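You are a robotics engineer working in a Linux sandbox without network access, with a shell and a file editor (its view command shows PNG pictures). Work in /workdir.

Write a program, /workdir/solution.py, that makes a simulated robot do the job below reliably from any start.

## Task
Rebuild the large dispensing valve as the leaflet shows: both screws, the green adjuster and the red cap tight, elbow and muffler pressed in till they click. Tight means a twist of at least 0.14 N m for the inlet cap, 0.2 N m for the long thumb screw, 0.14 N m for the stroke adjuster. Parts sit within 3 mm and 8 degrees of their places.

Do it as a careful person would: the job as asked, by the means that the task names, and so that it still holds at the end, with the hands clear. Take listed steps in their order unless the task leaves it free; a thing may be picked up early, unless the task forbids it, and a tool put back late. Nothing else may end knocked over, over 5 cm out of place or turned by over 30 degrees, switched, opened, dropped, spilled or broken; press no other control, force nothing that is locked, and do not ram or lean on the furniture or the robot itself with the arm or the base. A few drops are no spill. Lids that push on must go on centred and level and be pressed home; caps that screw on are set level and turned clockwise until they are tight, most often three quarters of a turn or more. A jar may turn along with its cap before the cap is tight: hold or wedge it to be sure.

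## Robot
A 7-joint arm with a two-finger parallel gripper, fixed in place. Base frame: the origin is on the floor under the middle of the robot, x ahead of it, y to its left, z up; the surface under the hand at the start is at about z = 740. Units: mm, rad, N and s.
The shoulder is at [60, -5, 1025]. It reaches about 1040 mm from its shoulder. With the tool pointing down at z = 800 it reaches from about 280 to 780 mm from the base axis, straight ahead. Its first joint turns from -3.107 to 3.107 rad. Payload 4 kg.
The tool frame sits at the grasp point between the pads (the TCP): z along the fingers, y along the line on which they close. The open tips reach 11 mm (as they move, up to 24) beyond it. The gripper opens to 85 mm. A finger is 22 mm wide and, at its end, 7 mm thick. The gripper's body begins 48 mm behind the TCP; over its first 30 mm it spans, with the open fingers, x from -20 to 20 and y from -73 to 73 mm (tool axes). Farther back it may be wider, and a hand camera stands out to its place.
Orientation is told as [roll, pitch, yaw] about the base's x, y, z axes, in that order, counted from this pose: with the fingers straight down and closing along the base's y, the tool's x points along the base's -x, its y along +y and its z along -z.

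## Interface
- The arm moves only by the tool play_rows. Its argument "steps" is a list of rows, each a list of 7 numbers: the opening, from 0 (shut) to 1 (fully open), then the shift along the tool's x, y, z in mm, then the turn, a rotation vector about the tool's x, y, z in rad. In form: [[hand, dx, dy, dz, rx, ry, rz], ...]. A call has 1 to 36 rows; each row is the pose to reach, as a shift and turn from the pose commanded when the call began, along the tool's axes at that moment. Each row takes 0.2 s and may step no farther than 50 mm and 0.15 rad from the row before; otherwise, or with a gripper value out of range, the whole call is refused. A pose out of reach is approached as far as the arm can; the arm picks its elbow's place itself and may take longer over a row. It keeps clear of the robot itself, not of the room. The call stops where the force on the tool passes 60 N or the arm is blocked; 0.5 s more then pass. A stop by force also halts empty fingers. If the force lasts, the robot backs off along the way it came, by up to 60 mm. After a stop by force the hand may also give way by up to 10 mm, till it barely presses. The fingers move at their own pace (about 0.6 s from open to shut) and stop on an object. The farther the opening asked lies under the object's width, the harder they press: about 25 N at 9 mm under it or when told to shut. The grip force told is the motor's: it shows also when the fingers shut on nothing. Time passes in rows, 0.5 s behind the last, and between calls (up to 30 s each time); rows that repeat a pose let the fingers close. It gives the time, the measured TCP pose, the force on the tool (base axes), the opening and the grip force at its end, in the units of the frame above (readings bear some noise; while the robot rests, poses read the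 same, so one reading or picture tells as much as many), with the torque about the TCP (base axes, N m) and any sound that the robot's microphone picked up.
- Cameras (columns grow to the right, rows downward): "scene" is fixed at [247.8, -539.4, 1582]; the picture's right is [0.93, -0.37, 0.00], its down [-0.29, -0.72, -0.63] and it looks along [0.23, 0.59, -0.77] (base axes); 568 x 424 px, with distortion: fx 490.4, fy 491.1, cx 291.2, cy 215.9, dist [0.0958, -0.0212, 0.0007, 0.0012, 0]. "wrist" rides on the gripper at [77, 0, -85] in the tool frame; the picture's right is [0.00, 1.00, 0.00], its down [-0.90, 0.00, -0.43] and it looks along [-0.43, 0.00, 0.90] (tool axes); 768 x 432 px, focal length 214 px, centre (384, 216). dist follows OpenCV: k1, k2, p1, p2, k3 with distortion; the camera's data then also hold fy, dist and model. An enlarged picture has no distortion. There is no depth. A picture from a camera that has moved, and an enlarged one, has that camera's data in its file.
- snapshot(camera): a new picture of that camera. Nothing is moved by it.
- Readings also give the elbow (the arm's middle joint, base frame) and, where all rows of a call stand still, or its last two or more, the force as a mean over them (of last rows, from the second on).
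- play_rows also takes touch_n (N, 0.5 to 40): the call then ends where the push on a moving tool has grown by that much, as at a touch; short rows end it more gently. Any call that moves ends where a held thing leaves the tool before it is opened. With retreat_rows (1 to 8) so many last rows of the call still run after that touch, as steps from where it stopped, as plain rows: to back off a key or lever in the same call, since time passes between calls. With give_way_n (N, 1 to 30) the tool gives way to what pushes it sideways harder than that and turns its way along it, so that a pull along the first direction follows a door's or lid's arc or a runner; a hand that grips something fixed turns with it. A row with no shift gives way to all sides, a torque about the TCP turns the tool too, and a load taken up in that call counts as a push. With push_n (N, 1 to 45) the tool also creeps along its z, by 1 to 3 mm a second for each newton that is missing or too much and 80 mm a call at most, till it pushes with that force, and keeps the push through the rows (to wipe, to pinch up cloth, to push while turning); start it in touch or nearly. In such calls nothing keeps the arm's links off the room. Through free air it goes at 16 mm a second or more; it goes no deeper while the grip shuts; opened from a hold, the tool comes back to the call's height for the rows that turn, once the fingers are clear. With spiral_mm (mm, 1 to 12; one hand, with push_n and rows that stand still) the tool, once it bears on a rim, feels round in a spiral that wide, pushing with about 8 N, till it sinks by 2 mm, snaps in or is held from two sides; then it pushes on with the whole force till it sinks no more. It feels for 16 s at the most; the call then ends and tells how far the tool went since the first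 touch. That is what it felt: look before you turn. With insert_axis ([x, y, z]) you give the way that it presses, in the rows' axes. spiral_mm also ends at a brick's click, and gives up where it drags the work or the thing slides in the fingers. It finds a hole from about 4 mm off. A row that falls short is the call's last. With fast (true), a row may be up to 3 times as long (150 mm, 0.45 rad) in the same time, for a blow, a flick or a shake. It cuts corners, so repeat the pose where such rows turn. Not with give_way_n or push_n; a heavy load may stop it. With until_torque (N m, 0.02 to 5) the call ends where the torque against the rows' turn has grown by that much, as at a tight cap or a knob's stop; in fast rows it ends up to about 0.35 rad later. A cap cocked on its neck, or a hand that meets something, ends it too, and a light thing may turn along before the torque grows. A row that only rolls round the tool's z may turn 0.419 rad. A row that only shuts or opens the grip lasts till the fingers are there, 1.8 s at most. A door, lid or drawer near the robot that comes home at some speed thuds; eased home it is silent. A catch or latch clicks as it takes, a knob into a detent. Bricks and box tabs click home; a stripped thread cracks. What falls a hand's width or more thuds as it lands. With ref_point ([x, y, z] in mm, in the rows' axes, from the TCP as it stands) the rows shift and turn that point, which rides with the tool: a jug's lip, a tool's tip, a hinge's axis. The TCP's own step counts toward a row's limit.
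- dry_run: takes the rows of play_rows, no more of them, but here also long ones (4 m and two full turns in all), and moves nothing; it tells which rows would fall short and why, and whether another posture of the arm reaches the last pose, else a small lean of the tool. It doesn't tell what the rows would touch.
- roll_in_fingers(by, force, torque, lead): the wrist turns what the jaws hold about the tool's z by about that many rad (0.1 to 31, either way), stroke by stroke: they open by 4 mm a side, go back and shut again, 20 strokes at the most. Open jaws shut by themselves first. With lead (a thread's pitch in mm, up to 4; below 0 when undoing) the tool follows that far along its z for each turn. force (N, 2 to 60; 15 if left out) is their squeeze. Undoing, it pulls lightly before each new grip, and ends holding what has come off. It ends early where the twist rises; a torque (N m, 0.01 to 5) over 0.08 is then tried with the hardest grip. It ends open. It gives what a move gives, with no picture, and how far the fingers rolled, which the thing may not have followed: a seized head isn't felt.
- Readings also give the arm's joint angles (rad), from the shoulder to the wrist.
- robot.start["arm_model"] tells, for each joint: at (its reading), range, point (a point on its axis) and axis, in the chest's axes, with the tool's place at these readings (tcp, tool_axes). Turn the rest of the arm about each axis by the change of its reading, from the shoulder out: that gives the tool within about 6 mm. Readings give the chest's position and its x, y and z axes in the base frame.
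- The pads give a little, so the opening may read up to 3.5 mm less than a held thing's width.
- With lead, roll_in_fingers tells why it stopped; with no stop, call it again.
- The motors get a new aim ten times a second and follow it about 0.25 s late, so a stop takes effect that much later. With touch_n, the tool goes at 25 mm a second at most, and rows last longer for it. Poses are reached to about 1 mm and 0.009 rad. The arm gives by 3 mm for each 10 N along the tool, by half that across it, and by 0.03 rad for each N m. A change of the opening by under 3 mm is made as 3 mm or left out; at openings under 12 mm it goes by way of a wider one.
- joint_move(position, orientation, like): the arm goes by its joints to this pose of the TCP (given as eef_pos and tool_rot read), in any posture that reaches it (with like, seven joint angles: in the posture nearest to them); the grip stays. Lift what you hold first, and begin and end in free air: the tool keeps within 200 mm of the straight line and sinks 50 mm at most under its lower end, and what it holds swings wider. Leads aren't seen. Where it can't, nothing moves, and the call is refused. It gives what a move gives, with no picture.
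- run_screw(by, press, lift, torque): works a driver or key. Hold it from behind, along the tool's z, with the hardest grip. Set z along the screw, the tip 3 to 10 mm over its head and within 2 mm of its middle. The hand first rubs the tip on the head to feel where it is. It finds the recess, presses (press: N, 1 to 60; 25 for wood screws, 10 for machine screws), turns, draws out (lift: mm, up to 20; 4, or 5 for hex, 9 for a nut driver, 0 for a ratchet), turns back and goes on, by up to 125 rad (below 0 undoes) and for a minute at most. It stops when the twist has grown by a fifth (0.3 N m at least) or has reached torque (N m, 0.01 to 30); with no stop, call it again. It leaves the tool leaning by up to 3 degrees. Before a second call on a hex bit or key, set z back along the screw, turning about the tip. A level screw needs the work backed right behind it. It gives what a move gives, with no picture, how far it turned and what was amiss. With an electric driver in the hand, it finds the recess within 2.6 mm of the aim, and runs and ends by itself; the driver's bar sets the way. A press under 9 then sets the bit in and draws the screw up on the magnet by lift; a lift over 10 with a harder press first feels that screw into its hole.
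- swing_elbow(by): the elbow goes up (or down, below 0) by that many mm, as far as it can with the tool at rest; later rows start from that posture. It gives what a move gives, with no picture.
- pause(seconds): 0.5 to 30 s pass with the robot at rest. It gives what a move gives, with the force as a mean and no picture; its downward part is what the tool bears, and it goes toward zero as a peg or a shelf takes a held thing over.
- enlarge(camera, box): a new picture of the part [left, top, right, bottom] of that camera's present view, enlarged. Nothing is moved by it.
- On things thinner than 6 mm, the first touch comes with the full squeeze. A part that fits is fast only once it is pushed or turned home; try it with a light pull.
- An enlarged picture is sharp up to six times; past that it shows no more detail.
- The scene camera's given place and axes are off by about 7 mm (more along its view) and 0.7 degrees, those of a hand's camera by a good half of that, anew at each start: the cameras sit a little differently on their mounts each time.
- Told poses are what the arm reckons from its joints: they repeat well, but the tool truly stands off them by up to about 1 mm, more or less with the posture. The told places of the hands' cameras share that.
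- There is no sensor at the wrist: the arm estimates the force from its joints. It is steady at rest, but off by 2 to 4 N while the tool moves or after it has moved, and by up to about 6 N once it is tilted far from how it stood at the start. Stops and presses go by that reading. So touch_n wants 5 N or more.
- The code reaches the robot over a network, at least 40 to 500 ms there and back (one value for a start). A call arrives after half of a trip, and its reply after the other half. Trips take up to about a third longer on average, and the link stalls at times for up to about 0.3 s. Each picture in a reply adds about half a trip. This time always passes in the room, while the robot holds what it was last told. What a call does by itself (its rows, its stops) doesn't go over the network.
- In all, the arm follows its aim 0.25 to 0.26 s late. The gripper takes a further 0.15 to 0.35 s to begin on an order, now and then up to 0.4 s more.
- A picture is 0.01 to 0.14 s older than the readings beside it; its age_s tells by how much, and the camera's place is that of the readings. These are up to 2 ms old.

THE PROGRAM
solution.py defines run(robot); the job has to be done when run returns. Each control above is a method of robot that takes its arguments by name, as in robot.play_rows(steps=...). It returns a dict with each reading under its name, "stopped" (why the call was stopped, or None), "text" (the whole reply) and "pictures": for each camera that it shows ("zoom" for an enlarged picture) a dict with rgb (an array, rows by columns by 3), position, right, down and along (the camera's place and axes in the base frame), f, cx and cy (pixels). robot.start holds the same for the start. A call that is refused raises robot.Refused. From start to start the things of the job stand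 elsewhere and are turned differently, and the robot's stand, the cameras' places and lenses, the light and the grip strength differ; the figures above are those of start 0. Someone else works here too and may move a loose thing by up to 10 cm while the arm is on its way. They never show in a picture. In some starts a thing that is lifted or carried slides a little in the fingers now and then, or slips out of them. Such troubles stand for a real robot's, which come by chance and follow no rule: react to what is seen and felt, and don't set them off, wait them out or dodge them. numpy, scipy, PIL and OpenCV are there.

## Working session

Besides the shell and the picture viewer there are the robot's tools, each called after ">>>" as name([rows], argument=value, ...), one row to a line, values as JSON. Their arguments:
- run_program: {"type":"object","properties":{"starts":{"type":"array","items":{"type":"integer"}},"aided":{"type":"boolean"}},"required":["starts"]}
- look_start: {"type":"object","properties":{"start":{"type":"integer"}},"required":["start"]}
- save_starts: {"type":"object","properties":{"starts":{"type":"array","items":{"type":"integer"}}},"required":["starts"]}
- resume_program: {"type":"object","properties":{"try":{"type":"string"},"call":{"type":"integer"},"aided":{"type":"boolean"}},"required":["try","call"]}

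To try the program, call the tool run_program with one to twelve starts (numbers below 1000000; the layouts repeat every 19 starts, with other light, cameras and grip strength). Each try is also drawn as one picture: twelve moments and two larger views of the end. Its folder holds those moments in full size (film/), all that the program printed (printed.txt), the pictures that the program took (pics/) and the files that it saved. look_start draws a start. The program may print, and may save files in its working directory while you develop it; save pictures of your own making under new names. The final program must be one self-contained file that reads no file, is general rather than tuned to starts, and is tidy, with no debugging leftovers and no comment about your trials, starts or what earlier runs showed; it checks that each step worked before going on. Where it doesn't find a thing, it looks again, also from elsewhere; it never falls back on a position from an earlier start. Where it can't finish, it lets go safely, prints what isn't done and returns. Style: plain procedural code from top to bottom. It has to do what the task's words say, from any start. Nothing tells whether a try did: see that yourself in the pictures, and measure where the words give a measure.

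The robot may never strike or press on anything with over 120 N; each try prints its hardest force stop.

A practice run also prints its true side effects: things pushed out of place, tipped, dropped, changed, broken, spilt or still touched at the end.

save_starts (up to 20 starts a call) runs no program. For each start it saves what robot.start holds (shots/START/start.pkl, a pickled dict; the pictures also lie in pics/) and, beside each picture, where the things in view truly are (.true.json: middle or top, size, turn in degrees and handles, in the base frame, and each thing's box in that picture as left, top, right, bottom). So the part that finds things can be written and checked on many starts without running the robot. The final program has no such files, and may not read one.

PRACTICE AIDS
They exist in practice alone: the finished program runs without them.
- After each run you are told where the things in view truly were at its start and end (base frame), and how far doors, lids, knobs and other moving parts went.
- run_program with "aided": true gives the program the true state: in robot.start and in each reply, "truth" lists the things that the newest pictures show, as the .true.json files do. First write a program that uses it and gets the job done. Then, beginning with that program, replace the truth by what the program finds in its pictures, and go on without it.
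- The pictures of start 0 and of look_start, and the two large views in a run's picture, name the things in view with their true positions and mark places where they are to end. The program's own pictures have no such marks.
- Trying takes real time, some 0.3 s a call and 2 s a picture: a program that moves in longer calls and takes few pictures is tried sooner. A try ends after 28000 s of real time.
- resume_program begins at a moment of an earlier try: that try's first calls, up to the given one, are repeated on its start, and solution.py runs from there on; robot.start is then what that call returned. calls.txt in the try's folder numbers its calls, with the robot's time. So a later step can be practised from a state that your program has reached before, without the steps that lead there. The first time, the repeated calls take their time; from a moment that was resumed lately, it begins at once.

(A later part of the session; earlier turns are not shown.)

View /workdir/v/a.png

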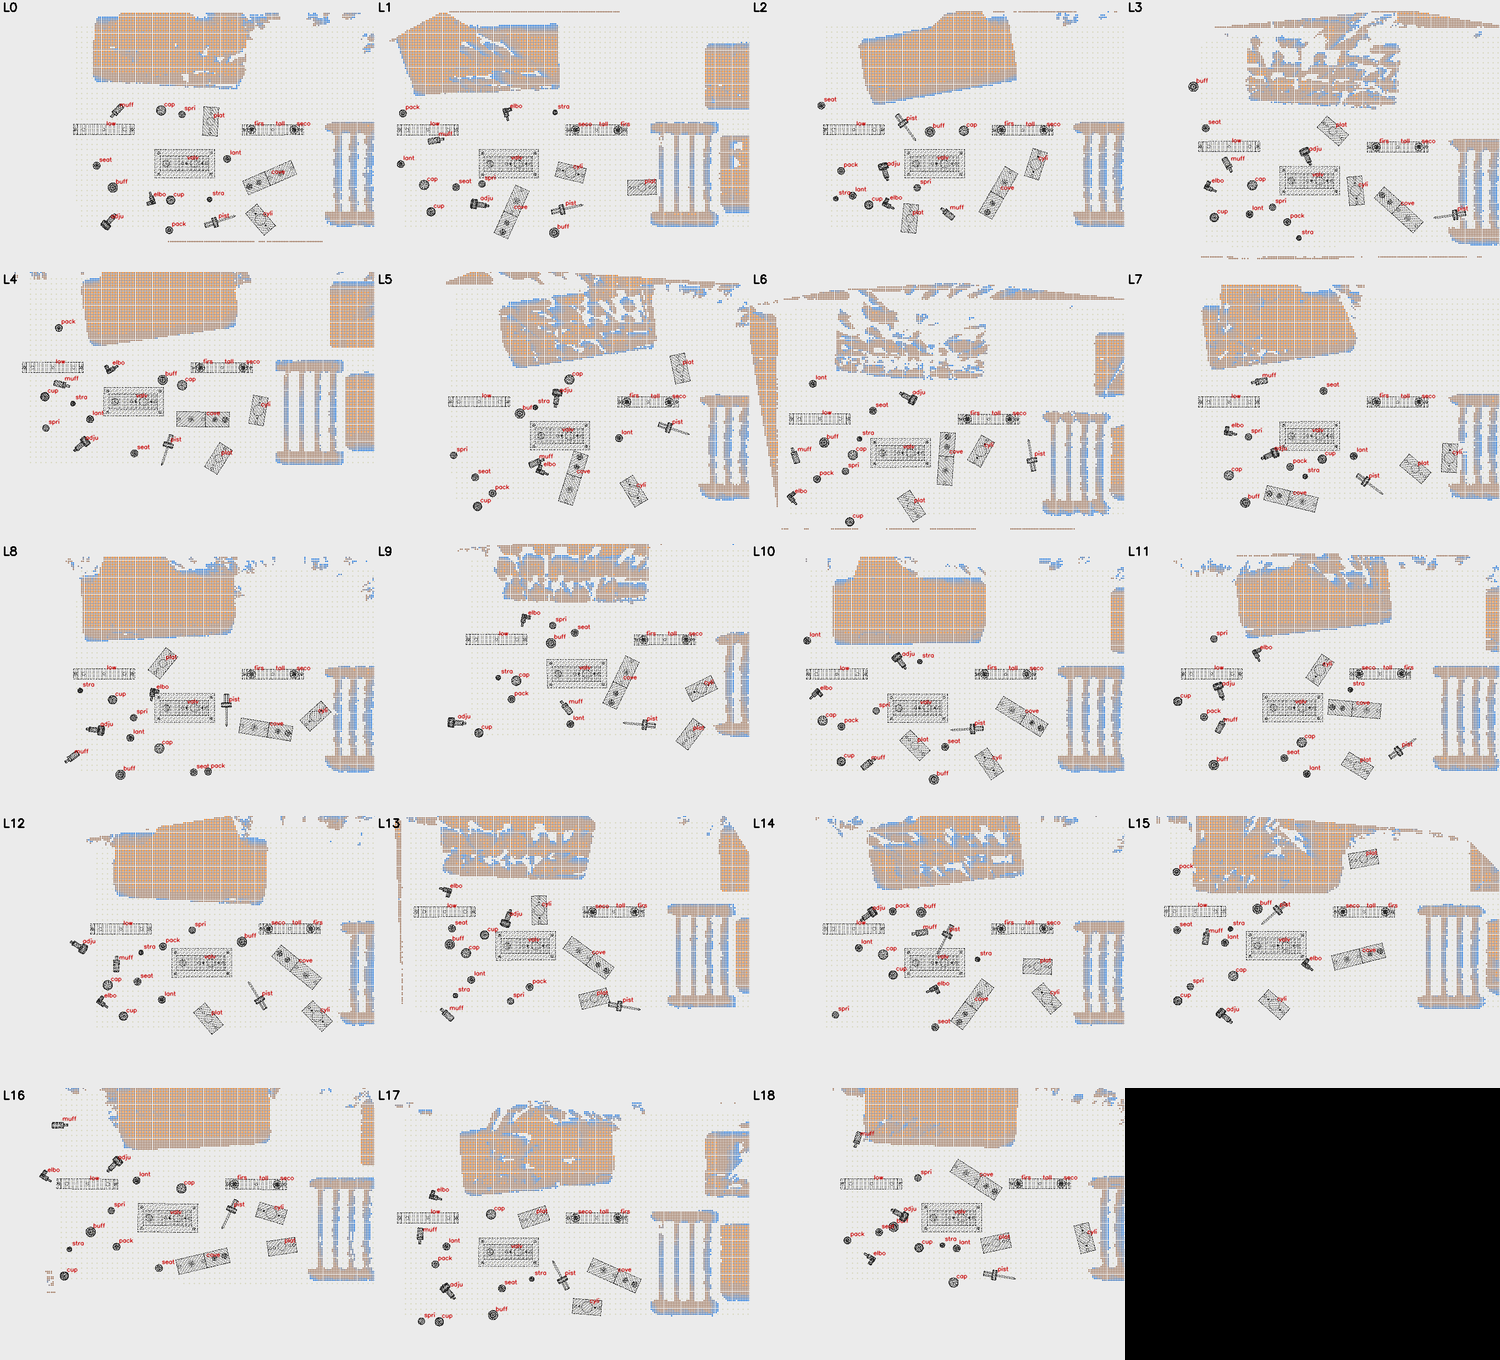

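```bash
cd /workdir; ls; wc -l src/*.py; cat src/a_head.py src/b_shape.py src/c_parts.py
```

```text
col.pkl
dl.py
dv.py
lib0.py
lib1.py
m_col.py
m_parts.py
m_valve.py
meas.py
mk.sh
mont.py
ov.py
pics
runs
seeds.pkl
seeds.py
shots
solution.py
src
src_bak1
src_bak2
start0
sv.py
t1.py
t_cal.py
t_cal2.py
t_cal3.py
t_cal4.py
t_cal5.py
t_cal6.py
t_cl.py
t_col.py
t_det.py
t_id.py
t_mem.py
t_plan.py
t_r.py
t_remap.py
t_room.py
t_rooms.py
t_scr.py
t_true.py
tr.py
tri.py
v
   49 src/a_head.py
  123 src/b_shape.py
  126 src/c_parts.py
  154 src/d_fit.py
  227 src/e_arm.py
  114 src/f_look.py
  330 src/g_find.py
  283 src/h_handle.py
  152 src/i_job.py
   57 src/z_dev.py
 1615 total
"""Rebuilds the large dispensing valve as its leaflet shows.

Lengths are in mm and angles in rad, in the robot's base frame. A pose is a 4 x 4 matrix.
"""
import math
from types import SimpleNamespace

import cv2
import numpy as np
from scipy import ndimage, optimize, spatial
from scipy.spatial.transform import Rotation

PI = math.pi
UP = np.array([0.0, 0.0, 1.0])
CORNERS = np.stack(np.meshgrid(*[[-1, 1]] * 3), -1).reshape(-1, 3)
state = SimpleNamespace()


# ---------------------------------------------------------------- poses

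def spin(vector):
    return Rotation.from_rotvec(vector).as_matrix()


def pose_of(place=(0, 0, 0), axes=np.eye(3)):
    pose = np.eye(4)
    pose[:3, :3], pose[:3, 3] = axes, place
    return pose


def apply(pose, points):
    return np.asarray(points, float) @ pose[:3, :3].T + pose[:3, 3]


def unapply(pose, points):
    return (np.asarray(points, float) - pose[:3, 3]) @ pose[:3, :3]


def unit(vectors):
    return vectors / (np.linalg.norm(vectors, axis=-1, keepdims=True) + 1e-9)


def wrap(angle):
    return (angle + PI) % (2 * PI) - PI


def heading(vector):
    return math.atan2(vector[1], vector[0])


# ---------------------------------------------------------------- shapes

def turned(colour, *profile, at=(0, 0, 0), axes=np.eye(3)):
    """A solid of revolution; its profile lists (radius, height) from the bottom up."""
    radii, heights = np.array(profile, float).T
    return SimpleNamespace(colour=colour, radii=radii, heights=heights, pose=pose_of(at, axes),
                           half=np.array([radii.max(), radii.max(), np.ptp(heights) / 2]),
                           middle=np.array([0, 0, (heights[0] + heights[-1]) / 2]),
                           corners=np.vstack([circle(radius, z, 5)[0] for radius, z in profile]))


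def block(colour, xs, ys, zs):
    limits = np.array([xs, ys, zs], float)
    return SimpleNamespace(colour=colour, radii=None, pose=pose_of(limits.mean(axis=1)),
                           half=np.ptp(limits, axis=1) / 2, middle=np.zeros(3),
                           corners=CORNERS * np.ptp(limits, axis=1) / 2)


def hole(x, y, z, radius, chamfer=0.0, depth=None, colour=None, facing=1):
    """The mouth of a hole in a face that looks up (or down); colour is what shows inside it."""
    depth = chamfer if depth is None else depth
    rims = [(radius + chamfer, z)] + ([(radius, z - facing * depth)] if chamfer else [])
    return SimpleNamespace(at=np.array([x, y, z], float), rims=rims, colour=colour, facing=facing)


def circle(radius, z, spacing):
    angles = np.linspace(0, 2 * PI, max(10, round(2 * PI * radius / spacing)), endpoint=False)
    cos, sin = np.cos(angles), np.sin(angles)
    return np.c_[radius * cos, radius * sin, 0 * cos + z], np.c_[-sin, cos, 0 * cos]


def line(start, end, spacing):
    count = max(1, round(np.linalg.norm(end - start) / spacing))
    points = start + (np.arange(count)[:, None] + 0.5) / count * (end - start)
    return points, np.tile(unit(end - start), (count, 1))


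def gap_to(solid, points):
    """Distance of points (in the shape's frame) from a solid; below 0 inside it."""
    local = unapply(solid.pose, points)
    if solid.radii is None:
        over = np.abs(local) - solid.half
    else:
        radius = np.interp(local[..., 2], solid.heights + 1e-6 * np.arange(len(solid.heights)), solid.radii)
        over = np.stack([np.hypot(local[..., 0], local[..., 1]) - radius,
                         np.abs(local[..., 2] - solid.middle[2]) - solid.half[2]], -1)
    return np.linalg.norm(np.maximum(over, 0), axis=-1) + np.minimum(over.max(axis=-1), 0)


def skin_of(solid, spacing):
    """Points spread over a solid's surface."""
    if solid.radii is None:
        faces = []
        for axis in range(3):
            ticks = [line(-solid.half[[k]], solid.half[[k]], spacing)[0][:, 0] for k in range(3)]
            ticks[axis] = [-solid.half[axis], solid.half[axis]]
            faces.append(np.stack(np.meshgrid(*ticks), -1).reshape(-1, 3))
    else:
        corners = np.c_[np.r_[0, solid.radii, 0], np.r_[solid.heights[0], solid.heights, solid.heights[-1]]]
        faces = [circle(radius, z, spacing)[0] for a, b in zip(corners, corners[1:])
                 if np.linalg.norm(b - a) > 1.5 for radius, z in line(a, b, spacing)[0]]
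    return apply(solid.pose, np.vstack(faces))


def shape(solids, holes=(), spacing=1.5):
    """A thing's model: its solids, the points along its edges, and coloured points on its skin."""
    edges, lifts, skin, colours = [], [], [], []
    for solid in solids:
        if solid.radii is None:
            own = [line(a, b, spacing) for a in solid.corners for b in solid.corners
                   if (b > a).sum() == 1 == (a != b).sum()]
        else:
            own = [circle(radius, z, spacing) for radius, z in zip(solid.radii, solid.heights)]
        edges += [(apply(solid.pose, points), along @ solid.pose[:3, :3].T) for points, along in own]
        lifts += [0 * points for points, _ in own]
        skin.append(skin_of(solid, 1.6 * spacing))
        colours += [solid.colour] * len(skin[-1])
    skin, colours = np.vstack(skin), np.array(colours, object)
    for mouth in holes:
        for radius, z in mouth.rims:
            points, along = circle(radius, z, min(spacing, 1.5))
            edges.append((points + mouth.at * [1, 1, 0], along))
            lifts.append(0 * points + UP * (mouth.at[2] - z))
        within = np.linalg.norm((skin - mouth.at) * [1, 1, 20], axis=1) < mouth.rims[0][0] + 0.3
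        colours[within] = mouth.colour
    points, along = (np.vstack(column) for column in zip(*edges))
    painted = np.array([colour is not None for colour in colours])
    return SimpleNamespace(solids=solids, holes=holes, spacing=spacing, points=points, along=along,
                           probes=points + np.vstack(lifts), skin=skin[painted], colours=colours[painted],
                           hull=np.vstack([skin, points]))


def in_sight(model, points, eye, holes=()):
    """Which points (in the model's frame) the model doesn't hide from the eye; it may look down some holes."""
    steps = np.array([0.7, 1.5, 2.5, 4, 6, 9, 13, 18, 24, 32, 42, 55, 70, 90, 115])[:, None, None]
    rays = points + steps * unit(eye - points)
    gaps = np.min([gap_to(solid, rays) for solid in model.solids], axis=0)
    for mouth in holes:
        gaps = np.maximum(gaps, mouth.rims[-1][0] - np.linalg.norm((rays - mouth.at)[..., :2], axis=-1))
    return gaps.min(axis=0) > -0.08


def outline(model, eye):
    """The points and directions of all edges and contours that show from the eye (model's frame)."""
    found, probes = [(model.points, model.along)], [model.probes]
    for solid in model.solids:
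        if solid.radii is None:
            continue
        local = unapply(solid.pose, eye)
        for r0, r1, z0, z1 in zip(solid.radii, solid.radii[1:], solid.heights, solid.heights[1:]):
            cos = (r0 + (r1 - r0) * (local[2] - z0) / max(z1 - z0, 1e-6)) / max(np.hypot(*local[:2]), 1e-6)
            if z1 - z0 < 2.5 or abs(cos) > 0.95:
                continue
            for angle in heading(local) + np.array([-1, 1]) * math.acos(cos):
                out = np.array([math.cos(angle), math.sin(angle), 0])
                ends = apply(solid.pose, [r0 * out + z0 * UP, r1 * out + z1 * UP])
                found.append(line(*ends, 0.7 * model.spacing))
                probes.append(found[-1][0])
    points, along = (np.vstack(column) for column in zip(*found))
    shown = in_sight(model, np.vstack(probes), eye)
    return points[shown], along[shown]


# ---------------------------------------------------------------- the things of the job
# A part's frame has its origin under its foot and z up, as the part sits in the finished valve.
# The valve's frame has its origin in the mouth of the bore, and x towards the inlet.

def ring(colour, radius, height, *holes):
    return shape([turned(colour, (radius - 1, 0), (radius, 1), (radius, height - 1), (radius - 1, height))], holes, 1.0)


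def through(height, radius, chamfer, colour=None):
    return hole(0, 0, height, radius, chamfer, colour=colour), hole(0, 0, 0, radius, chamfer, facing=-1)


def pair(x, z, radius, chamfer):
    return [hole(side * x, 0, z, radius, chamfer) for side in (-1, 1)]


def dowels(foot, top):
    return [turned(None, (2.4, foot), (2.4, top - 1), (1.4, top), at=(side * 23, 0, 0)) for side in (-1, 1)]


def rack(height, holes):
    tabs = [block("white", (side * 84 - 6, side * 84 + 6), (-15, 15), (0, 2)) for side in (-1, 1)]
    bolts = [turned(None, (4.2, 2), (4.2, 6), at=(side * 84, 0, 0)) for side in (-1, 1)]
    return shape([block("white", (-78, 78), (-15, 15), (0, height))] + tabs + bolts,
                 [hole(x, 0, height, radius, 0.9) for x, radius in holes], 2.5)


SIDEWAYS = spin([0, PI / 2, 0])
VALVE_HEIGHT, INLET_X, SCREW_X, BLUE_X, RED_X = 72.0, 83.0, 35.0, -70.0, -100.0
MODELS = {
    "valve": shape(
        [block("dark", (-60, 115.5), (-42, 42), (-72, -65.5)), block("metal", (-42, 100), (-22, 22), (-40, 0)),
         turned("brass", (10.2, 0), (10.2, 17.6), at=(INLET_X, 0, 0))] + dowels(0, 22)
        + [turned(None, (4.2, -65.5), (4.2, -60.5), at=(x, y, 0)) for x in (-49, 104.5) for y in (-31.2, 31.2)],
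        [hole(0, 0, 0, 11, 1), hole(INLET_X, 0, 17.6, 8.1)] + pair(SCREW_X, 0, 3.3, 0.75), 2.5),
    "low rack": rack(19, [(-60, 4.2), (0, 3.2), (60, 4.2)]),
    "tall rack": rack(44, [(-62, 3.3), (0, 3.2), (62, 3.3)]),
    "strainer": shape([turned("slate", (6.2, 0), (7.1, 1), (7.1, 24)), turned("brass", (7.2, 24), (7.2, 28))],
                      [hole(0, 0, 28, 4.9, colour="metal")], 1.0),
    "cap": shape([turned("red", (14, 0), (14, 28.8), (12.8, 30))], [hole(0, 0, 0, 10.5, colour="red", facing=-1)], 1.2),
    "seat": ring("slate", 10.5, 18, hole(0, 0, 18, 3.4, 2.9, 3.3, "dark"), hole(0, 0, 0, 3.3, facing=-1)),
    "lantern ring": ring("brass", 10.5, 15, *through(15, 3.4, 1.5)),
    "packing": ring("white", 10.5, 12, *through(12, 3.3, 1.5)),
    "plate": shape([block("tan", (-42, 42), (-22, 22), (0, 12))],
                   [hole(0, 0, 12, 11, 0.9)] + pair(23, 12, 2.8, 0.6) + pair(SCREW_X, 12, 3.4, 0.6), 2.0),
    "cylinder": shape([block("metal", (-42, 42), (-22, 22), (0, 46))] + dowels(46, 54),
                      [hole(0, 0, 46, 15, 1.1, colour="metal")] + pair(SCREW_X, 46, 3.4, 0.8), 2.0),
    "buffer ring": ring("orange", 14, 12, *through(12, 7.8, 0.5)),
    "piston": shape(
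        [turned("metal", (0.6, 0), (2.95, 4.7), (2.95, 56)),
         turned("metal", (13.6, 56), (14.6, 57), (14.6, 59.7), (14.6, 65.3), (14.6, 68), (13.6, 69)),
         turned("metal", (7, 69), (7, 92.8), (5.8, 94))], (), 1.5),
    "spring": shape([turned("blue", (9.85, 1.2), (9.85, 24.8))],
                    [hole(0, 0, 24.8, 7.6), hole(0, 0, 1.2, 7.6, facing=-1)], 1.0),
    "cup": shape([turned("yellow", (12.6, 0), (12.6, 9.9), (11.4, 11))],
                 [hole(0, 0, 0, 10.3, colour="yellow", facing=-1)], 1.0),
    "cover": shape(
        [block("dark", (-42, 42), (-22, 22), (0, 26)), block("dark", (-112, -42), (-22, 22), (0, 12)),
         turned("metal", (8.7, 26), (8.7, 31))]
        + [turned(None, (radius, 12), (radius, 22), at=(x, 0, 0)) for x, radius in ((BLUE_X, 7.5), (RED_X, 8.5))]
        + [turned("blue", (6.7, 24.5), (6.7, 27), at=(BLUE_X, 0, 0)),
           turned("red", (7.7, 24.5), (7.7, 27), at=(RED_X, 0, 0))],
        [hole(0, 0, 31, 4.1, 1.1), hole(BLUE_X, 0, 27, 2.9, 0.7), hole(RED_X, 0, 27, 3.9, 0.7)]
        + pair(SCREW_X, 26, 3.4, 1.1), 2.0),
    "screw": shape([turned("metal", (2.2, 0), (2.95, 1), (2.95, 93)), turned("metal", (6, 93), (6, 105)),
                    turned("metal", (12.2, 105), (12.2, 118.2), (11.4, 119))], (), 1.5),
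    "adjuster": shape([turned("metal", (2.9, 0), (3.85, 1), (3.85, 9.3)), turned("metal", (7.05, 9.3), (7.05, 37.2)),
                       turned("green", (14.1, 37.2), (14.1, 51), (13.1, 52))], (), 1.2),
    "elbow": shape([turned("metal", (2.2, 0), (3, 1), (3, 13)), turned("blue", (6.5, 13), (6.5, 35.8), (5.3, 37)),
                    turned("blue", (5.5, 0), (5.5, 16), at=(0, 0, 30.3), axes=SIDEWAYS),
                    turned("metal", (4.9, 16), (4.9, 18.9), at=(0, 0, 30.3), axes=SIDEWAYS)], (), 1.0),
    "muffler": shape([turned("dark", (3.1, 0), (3.9, 1), (3.9, 13)), turned("dark", (8.85, 13), (8.85, 20)),
                      turned("white", (8.55, 20), (8.55, 45), (6.6, 47))], (), 1.2),
}


def resting(model, axes):
    """The pose in which a thing that is turned so rests on z = 0, with its middle over the origin."""
    points = model.hull @ axes.T
    return pose_of(-np.r_[(points.min(axis=0) + points.max(axis=0))[:2] / 2, points[:, 2].min()], axes)


def lying(slope=0.0, roll=0.0):
    return spin([0, PI / 2 - slope, 0]) @ spin(roll * UP)


STANDING, OVERTURNED = np.eye(3), spin([0, PI, 0])
WAYS_UP = {"piston": [lying()], "screw": [lying(0.089)], "adjuster": [lying(0.245), OVERTURNED],
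           "elbow": [lying(roll=PI / 2), lying(roll=-PI / 2)], "muffler": [lying(), OVERTURNED],
           "plate": [STANDING, OVERTURNED], "cylinder": [STANDING], "cover": [STANDING],
           "valve": [STANDING], "low rack": [STANDING], "tall rack": [STANDING]}
RESTS = {kind: [resting(model, axes) for axes in WAYS_UP.get(kind, [STANDING, lying(), OVERTURNED])]
         for kind, model in MODELS.items()}
HOVER, SEATED = 14.0, 3.0


def socket(host, x, seat, mouth, entry=None, turn=0.0, slack=0.0, lead=0.0, torque=0.0):
    """A place on a host, x along it, with the heights (in its frame) of the seated foot, the rim and the way in.

    A thread (with its lead, and the torque to turn it to) or a catch first holds the foot up by the slack.
    """
    return SimpleNamespace(host=host, pose=pose_of((x, 0, seat), spin(turn * UP)), mouth=mouth, slack=slack,
                           rise=(mouth if entry is None else entry) - seat + HOVER, lead=lead, torque=torque)


# The parts in the leaflet's order.
SOCKETS = {
    "strainer": socket("valve", INLET_X, 0, 17.6),
    "cap": socket("valve", INLET_X, 5, 0, entry=28, slack=3.5, lead=1.5, torque=0.21),
    "seat": socket("valve", 0, -33, 0),
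    "lantern ring": socket("valve", 0, -15, 0),
    "packing": socket("valve", 0, 0, 0),
    "plate": socket("valve", 0, 0, 0, entry=22),
    "cylinder": socket("plate", 0, 12, 12, entry=22),
    "buffer ring": socket("cylinder", 0, 8, 46),
    "piston": socket("cylinder", 0, -35, 46, entry=54),
    "spring": socket("cylinder", 0, 34, 46, entry=60),
    "cup": socket("cylinder", 0, 52.5, 46, entry=61),
    "cover": socket("cylinder", 0, 46, 46, entry=66),
    "first screw": socket("cover", SCREW_X, -66.7, 26, slack=7.2, lead=1.0, torque=0.3),
    "second screw": socket("cover", -SCREW_X, -66.7, 26, slack=7.2, lead=1.0, torque=0.3),
    "adjuster": socket("cover", 0, 21.3, 31, slack=3.7, lead=1.0, torque=0.21),
    "elbow": socket("cover", BLUE_X, 13.5, 27, turn=-PI / 2, slack=1.2),
    "muffler": socket("cover", RED_X, 13.5, 27, slack=1.2),
}
```

```bash
cd /workdir; cat src/d_fit.py src/e_arm.py
```

```text
# ---------------------------------------------------------------- fitting shapes to pictures

def project(view, points):
    local = unapply(view.pose, points)
    return local[..., :2] / np.maximum(local[..., 2:], 1.0) * view.f + view.centre


def on_plane(view, pixels, z):
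    """Where the rays through pixels meet the level plane at height z."""
    flat = (np.asarray(pixels, float) - view.centre) / view.f
    rays = np.concatenate([flat, np.ones(flat.shape[:-1] + (1,))], -1) @ view.pose[:3, :3].T
    return view.pose[:3, 3] + rays * (z - view.pose[2, 3]) / np.minimum(rays[..., 2:], -1e-3)


def in_frame(view, pixels, margin=3):
    return ((pixels > margin) & (pixels < np.array(view.rgb.shape[1::-1]) - 1 - margin)).all(axis=-1)


def pixels_per_mm(view, point):
    return view.f / unapply(view.pose, point)[2]


def sample(image, pixels):
    flat = pixels.reshape(-1, pixels.shape[-2], 2).astype(np.float32)
    values = cv2.remap(image, flat[..., 0], flat[..., 1], cv2.INTER_LINEAR, borderMode=cv2.BORDER_CONSTANT)
    return values.reshape(pixels.shape[:-1] + image.shape[2:])


def lookup(image, pixels):
    """The values of a plane picture at the nearest pixels; 0 outside it."""
    columns, rows = np.clip(np.round(pixels).astype(int) + 1, 0, np.array(image.shape[::-1]) + 1).T
    return np.pad(image, 1)[rows, columns]


def edge_field(view, blur):
    """The picture's edges as (cos, sin) of twice their direction, about 1 long on a clear edge."""
    if blur not in view.fields:
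        smooth = cv2.GaussianBlur(np.sqrt(view.rgb.astype(np.float32) + 8), (0, 0), blur)
        dx, dy = (cv2.Sobel(smooth, cv2.CV_32F, *order) / 8 for order in ((1, 0), (0, 1)))
        xx, yy, xy = (dx * dx).sum(axis=2), (dy * dy).sum(axis=2), (dx * dy).sum(axis=2)
        floor = max(4 * float(np.median(xx + yy)), (0.16 / blur) ** 2)
        scale = cv2.dilate(xx + yy, np.ones((2 * round(1.2 * blur) + 1,) * 2, np.uint8)) + floor
        view.fields[blur] = SimpleNamespace(smooth=smooth, floor=floor,
                                            turns=np.dstack([xx - yy, 2 * xy]) / scale[..., None])
    return view.fields[blur]


def uncovered(view, points, covers):
    """Which points none of some placed models hides from the camera."""
    shown = np.ones(len(points), bool)
    for model, pose in covers:
        holes = [mouth for mouth in model.holes if mouth.facing > 0]
        shown[shown] = in_sight(model, unapply(pose, points[shown]), unapply(pose, view.pose[:3, 3]), holes)
    return shown


def seen_edges(view, model, pose, covers=()):
    """A placed model's visible edge points, their pixels and their normals in the picture."""
    points, along = outline(model, unapply(pose, view.pose[:3, 3]))
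    points, along = apply(pose, points), along @ pose[:3, :3].T
    pixels = project(view, points)
    step = project(view, points + 0.1 * along) - pixels
    keep = (np.linalg.norm(step, axis=1) > 0.03 * pixels_per_mm(view, pose[:3, 3])) & uncovered(view, points, covers)
    return points[keep], pixels[keep], unit(step[keep])[:, ::-1] * [1, -1]


def edge_scores(view, pixels, normals, shifts, blur):
    """How well the edges match the picture, for each shift (in pixels) of them all."""
    moved = pixels + shifts[:, None]
    turns = np.c_[normals[:, 0] ** 2 - normals[:, 1] ** 2, 2 * normals[:, 0] * normals[:, 1]]
    total = (sample(edge_field(view, blur).turns, moved) * turns).sum(axis=(1, 2))
    return total / np.maximum(in_frame(view, moved).sum(axis=1), 0.6 * len(pixels) + 1)


def edge_offsets(view, pixels, normals, reach):
    """How far along each normal the nearest clear edge lies, and how clear it is (0 to 1)."""
    field = edge_field(view, 1.0)
    steps = np.arange(-reach - 1.5, reach + 1.6, 0.5)
    values = sample(field.smooth, pixels[:, None] + steps[:, None] * normals[:, None])
    slope = np.linalg.norm(values[:, 2:] - values[:, :-2], axis=2)
    before, here, after = slope[:, :-2], slope[:, 1:-1], slope[:, 2:]
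    clear = here ** 2 / (here ** 2 + field.floor) * (here >= before) * (here > after)
    best = (clear * here ** 0.3 * np.exp(-(steps[2:-2] / reach) ** 2)).argmax(axis=1)
    before, here, after, clear = (values[np.arange(len(best)), best] for values in (before, here, after, clear))
    offsets = steps[2:-2][best] + 0.25 * (after - before) / np.maximum(2 * here - before - after, 1e-6)
    return offsets * (clear > 0), clear * in_frame(view, pixels, reach + 2)


def edge_equations(view, model, pose, reach, covers=()):
    """For each edge point: its place, its miss in pixels, that miss per mm of motion, and a weight."""
    points, pixels, normals = seen_edges(view, model, pose, covers)
    keep = in_frame(view, pixels)
    if keep.sum() < 8:
        return np.zeros((0, 3)), np.zeros(0), np.zeros((0, 3)), np.zeros(0)
    points, pixels, normals = points[keep], pixels[keep], normals[keep]
    misses, clear = edge_offsets(view, pixels, normals, reach)
    local = unapply(view.pose, points)
    rates = np.c_[normals, -(normals * local[:, :2]).sum(axis=1) / local[:, 2]] * view.f / local[:, 2:]
    return points, misses, rates @ view.pose[:3, :3].T, clear / (1 + (2.5 * misses / reach) ** 2) ** 2


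def moved_by(pose, motion, frame):
    """The pose after a shift and a turn (six numbers) along and about a frame's axes."""
    return frame @ pose_of(motion[:3], spin(motion[3:])) @ np.linalg.inv(frame) @ pose


def refine(views, model, pose, spread, frame=None, reaches=(5, 4, 3, 2, 2), covers=(), prior=None):
    """Fits a pose to the edges; spread tells how far it may stray from the prior, in the frame's axes.

    Returns the pose and the share of the model's edges that the pictures bear out.
    """
    frame = pose_of(pose[:3, 3]) if frame is None else frame
    prior = pose if prior is None else prior
    stiffness = np.diag(np.array(spread, float) ** -2)
    for reach in reaches:
        stray = np.linalg.inv(frame) @ pose @ np.linalg.inv(prior) @ frame
        matrix = stiffness.copy()
        pull = -stiffness @ np.r_[stray[:3, 3], Rotation.from_matrix(stray[:3, :3]).as_rotvec()]
        matches = [np.zeros(1)]
        for view in views:
            points, misses, rates, weights = edge_equations(view, model, pose, reach, covers)
            rates = rates @ frame[:3, :3]
            rows = np.c_[rates, np.cross(unapply(frame, points), rates)]
            matrix += 0.3 * (rows.T * weights) @ rows
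            pull += 0.3 * (rows.T * weights) @ misses
            matches.append(np.sqrt(weights))
        pose = moved_by(pose, np.linalg.solve(matrix, pull), frame)
    return pose, float(np.concatenate(matches).mean())


def grid_shifts(reach, step):
    ticks = np.arange(-round(reach / step), round(reach / step) + 1) * step
    shifts = np.stack(np.meshgrid(ticks, ticks), -1).reshape(-1, 2)
    return shifts[np.hypot(*shifts.T) <= reach + 0.5 * step]


def search(view, model, poses, reach, covers=(), across=np.eye(3)[:2]):
    """The best of some poses, each tried all over a disc (radius reach, spanned by across)."""
    scale = pixels_per_mm(view, poses[0][:3, 3])
    blur = float(np.clip(round(reach * scale / 25), 1, 3))
    shifts = grid_shifts(reach, max(1.2 * blur / scale, reach / 24)) @ across
    best, best_score = poses[0], -1.0
    for pose in poses:
        points, pixels, normals = seen_edges(view, model, pose, covers)
        if len(points) < 8:
            continue
        middle, some = points.mean(axis=0), slice(None, None, 1 + len(points) // 260)
        in_picture = project(view, middle + shifts) - project(view, middle)
        scores = edge_scores(view, pixels[some], normals[some], in_picture, blur)
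        if scores.max() > best_score:
            best, best_score = pose_of(shifts[scores.argmax()]) @ pose, float(scores.max())
    return best, best_score



# ---------------------------------------------------------------- the arm and what it may hit

TABLE, LOOKOUT, LOOSE_HEIGHT = 740.0, 1035.0, 62.0
SHOULDER = np.array([60.0, 0.0, 1025.0])
UPPER_ARM, FOREARM, WRIST = 420.8, 314.4, 310.0
NEAREST, FARTHEST = 250.0, 727.0
FULLY_OPEN = 85.3
DOWN = np.diag([-1.0, 1.0, -1.0])


class Unfinished(Exception):
    """Raised where the job can't be taken any further."""


def tool_pose(place, yaw, tilt=0.0):
    """The fingers close along a level line; a tilt above 0 points them towards the camera's side."""
    return pose_of(place, spin(yaw * UP) @ spin([0, tilt, 0]) @ DOWN)


HOME = tool_pose((400, 0, 1100), PI)


def yaw_of(tool):
    return heading(tool[:3, 1]) - PI / 2


def tilt_of(tool):
    return math.atan2(tool[2, 0], -tool[2, 2])


def bearing(place):
    return heading(np.asarray(place)[:2] - SHOULDER[:2])


def roll_of(tool):
    """The yaw as the arm feels it: its last joint is at its limits near 0 and a full turn."""
    return (yaw_of(tool) - bearing(tool[:3, 3])) % (2 * PI)


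def raised(pose, height):
    return pose_of(height * UP) @ pose


def turned_about(pose, place, angle):
    return moved_by(pose, np.r_[0, 0, 0, angle * UP], pose_of(place))


def apart(one, other):
    """The distance and the angle between two poses."""
    return (float(np.linalg.norm(one[:3, 3] - other[:3, 3])),
            float(Rotation.from_matrix(one[:3, :3].T @ other[:3, :3]).magnitude()))


def tool_now():
    return pose_of(state.reply["eef_pos"], Rotation.from_euler("xyz", state.reply["tool_rot"]).as_matrix() @ DOWN)


def wrist_of(tool):
    return tool[:3, 3] - WRIST * tool[:3, 2] - SHOULDER


def reachable(tool):
    """Whether the arm gets there with its elbow up and its wrist's joints well inside their ranges."""
    wrist = wrist_of(tool)
    span = np.linalg.norm(wrist)
    if not NEAREST - 1 < span < FARTHEST + 1:
        return False
    across = unit(np.cross(UP, wrist))
    forearm = spin(across * math.acos((FOREARM ** 2 + span ** 2 - UPPER_ARM ** 2) / (2 * FOREARM * span))) @ wrist / span
    hinge = unit(np.cross(forearm, tool[:3, 2]))
    return bool(forearm @ tool[:3, 2] > math.cos(1.9) and hinge @ across > -0.1 and hinge @ tool[:3, 1] < 0.9
                and math.cos(roll_of(tool)) < 0.9)


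def within_reach(tool):
    """The pose, drawn towards the shoulder or pushed away from it, and then straightened, as far as the arm needs."""
    for share in np.linspace(0, 1, 11):
        eased = between(tool, tool_pose(tool[:3, 3], yaw_of(tool)), share) if share else tool
        wrist = wrist_of(eased)
        level = np.linalg.norm(wrist[:2])
        limits = np.sqrt(np.maximum(np.array([NEAREST, FARTHEST]) ** 2 - wrist[2] ** 2, 0))
        eased = pose_of(np.r_[wrist[:2] * (np.clip(level, *limits) / level - 1), 0]) @ eased
        if reachable(eased):
            break
    return eased


def tip_reach(width):
    """How far the fingertips reach beyond the TCP at an opening."""
    return math.sqrt(57.5 ** 2 - (width / 2 - 5.7) ** 2) - 33.0


def fingers(width):
    half, tip = width / 2, tip_reach(width)
    return SimpleNamespace(holes=(), solids=[
        block(None, (-x, x), sorted((side * half, side * (half + thick))), (tip - back, tip - front))
        for side in (-1, 1) for x, thick, back, front in ((11, 8, 20, 0), (13.5, 15, 37, 20), (20, 33, 60, 37))])


OPEN_PADS = shape([block(None, (-11.4, 11.4), sorted((43.1 * side, 49 * side)), (-26.2, 11.15)) for side in (-1, 1)])
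HAND_BODY = [block(None, (-20, 20), (-68, 68), (-100, -52)), block(None, (-43, 43), (-43, 43), (-140, -63)),
             block(None, (-62, -30), (-30, 30), (-115, -68)), block(None, (40, 104), (-24, 24), (-125, -66)),
             block(None, (-48, 80), (-48, 48), (-190, -135)), turned(None, (52, -370), (52, -135))]


def lowest(solids, pose):
    return min(apply(pose @ solid.pose, solid.corners)[:, 2].min() for solid in solids)


def obstacles(*without):
    """Points all over the things in the room, but for those named."""
    return np.vstack([state.clutter] + [apply(thing.pose, thing.model.hull[::5])
                                        for name, thing in state.things.items() if name not in without])


def room_round(solids, pose, points):
    """The least gap between placed solids and the points, up to 40 mm."""
    corners = np.vstack([apply(pose @ solid.pose, solid.corners) for solid in solids])
    near = points[((points > corners.min(axis=0) - 40) & (points < corners.max(axis=0) + 40)).all(axis=1)]
    return float(min(gap_to(solid, unapply(pose, near)).min(initial=40) for solid in solids))


def hand_room(tool, width, points):
    """The room round the hand at a pose; its body is to keep farther off than its fingers."""
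    if lowest(HAND_BODY, tool) < TABLE + 6:
        return -1.0
    return min(room_round(fingers(width).solids, tool, points), room_round(HAND_BODY, tool, points) - 5)


def play(poses, **options):
    """Takes the tool through the poses, a row each; tells whether it went all the way."""
    for first in range(0, len(poses), 20):
        steps = np.linalg.inv(state.aim) @ np.array(poses[first:first + 20])
        rows = np.c_[np.full(len(steps), state.opening / FULLY_OPEN), steps[:, :3, 3],
                     Rotation.from_matrix(steps[:, :3, :3]).as_rotvec()]
        state.reply = state.robot.play_rows(steps=rows.tolist(), **options)
        state.aim = poses[first + len(steps) - 1]
        off, askew = apart(state.aim, tool_now())
        if state.reply["stopped"] or off > 6 or askew > 0.04:
            state.aim = tool_now()
            return False
    return True


def between(one, other, share):
    turn = Rotation.from_matrix(one[:3, :3].T @ other[:3, :3]).as_rotvec()
    return pose_of(one[:3, 3] + share * (other[:3, 3] - one[:3, 3]), one[:3, :3] @ spin(share * turn))


def straight(one, other, step):
    distance, angle = apart(one, other)
    count = max(1, math.ceil(max(distance / step, angle / 0.12)))
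    return [between(one, other, (k + 1) / count) for k in range(count)]


def glide(goal, step=20.0, **options):
    """Moves in a straight line, by at most that many mm a row."""
    return play(straight(state.aim, goal, step) + [goal], **options)


def arc(start, goal, height):
    """Poses that lead up to a height, round the shoulder and down to the goal, keeping the last joint in range."""
    ends = np.array([[np.linalg.norm(tool[:2, 3] - SHOULDER[:2]), bearing(tool[:3, 3]), roll_of(tool)]
                     for tool in (start, goal)])
    ends[0][2] += 2 * PI * round((state.reply["joint angles"][6] + PI - ends[0][2]) / (2 * PI))
    leans = [pose_of(axes=spin(-yaw_of(tool) * UP) @ tool[:3, :3]) for tool in (start, goal)]
    marks = [raised(start, rise) for rise in np.linspace(0, height - start[2, 3], 5)]
    for share in np.linspace(0, 1, 25):
        radius, angle, roll = ends[0] + share * (ends[1] - ends[0])
        place = [SHOULDER[0] + radius * math.cos(angle), radius * math.sin(angle), height]
        marks.append(pose_of(place, spin((angle + roll) * UP)) @ between(*leans, share))
    marks += [raised(goal, rise) for rise in np.linspace(height - goal[2, 3], 0, 5)]
    marks = [start] + [within_reach(mark) for mark in marks[1:-1]] + [goal]
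    lengths = np.cumsum([0] + [max(np.divide(apart(a, b), (40, 0.12))) + 1e-6 for a, b in zip(marks, marks[1:])])
    places = np.interp(np.linspace(0, lengths[-1], math.ceil(lengths[-1]) + 1)[1:-1], lengths, np.arange(len(marks)))
    return [between(marks[int(place)], marks[int(place) + 1], place % 1) for place in places] + [goal]


def travel(goal):
    """Goes to a pose by the lowest arc that keeps the hand and its load clear; tells whether it got there."""
    points = obstacles(state.held)
    load = state.things[state.held].model.solids if state.held else None

    def room(tool):
        gap = hand_room(tool, state.reply["gripper_width"], points)
        return min(gap, room_round(load, tool @ state.grip, points)) if load else gap

    least_height = max(state.aim[2, 3], goal[2, 3])
    if np.linalg.norm(goal[:2, 3] - state.aim[:2, 3]) > 30 or apart(state.aim, goal)[1] > 0.3:
        hanging = max(tool[2, 3] - lowest(load, tool @ state.grip) for tool in (state.aim, goal)) if load else 0
        least_height = max(least_height, TABLE + LOOSE_HEIGHT + max(hanging, 30))
    wanted = min(15.0, room(state.aim) - 1, room(goal) - 1)
    best, best_room = None, -np.inf
    for rise in (0, 20, 40, 60, 90, 120, 160, 210, 270):
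        poses = arc(state.aim, goal, least_height + rise)
        least = min(room(tool) for tool in straight(state.aim, poses[0], 20) + poses)
        if least > best_room + 1 or least >= wanted:
            best, best_room = poses, least
        if least >= wanted:
            break
    if best_room < wanted: note("tight travel", best_room, wanted)
    arrived = play(best + [goal])
    if not arrived: note("travel cut", state.reply["stopped"], apart(goal, tool_now()), state.reply["text"])
    state.aim = between(state.aim, tool_now(), 0.5)
    return arrived


def unwind():
    """Goes home by the joints, into the posture that has the elbow up and the wrist's joints mid-range."""
    try:
        state.reply = state.robot.joint_move(position=HOME[:3, 3].tolist(), orientation=[0, 0, PI],
                                             like=[0, 0.1, 0, 1.5, 0, 1.5, 0])
        state.aim = tool_now()
        note("unwound", np.array(state.reply["joint angles"]), state.aim, state.reply["stopped"])
    except state.robot.Refused as reason:
        note("REFUSED", reason)


def set_opening(width):
    state.opening = float(np.clip(width, 0, FULLY_OPEN))
    play([state.aim])


def force_now():
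    return np.array(state.reply["contact_force"])
```

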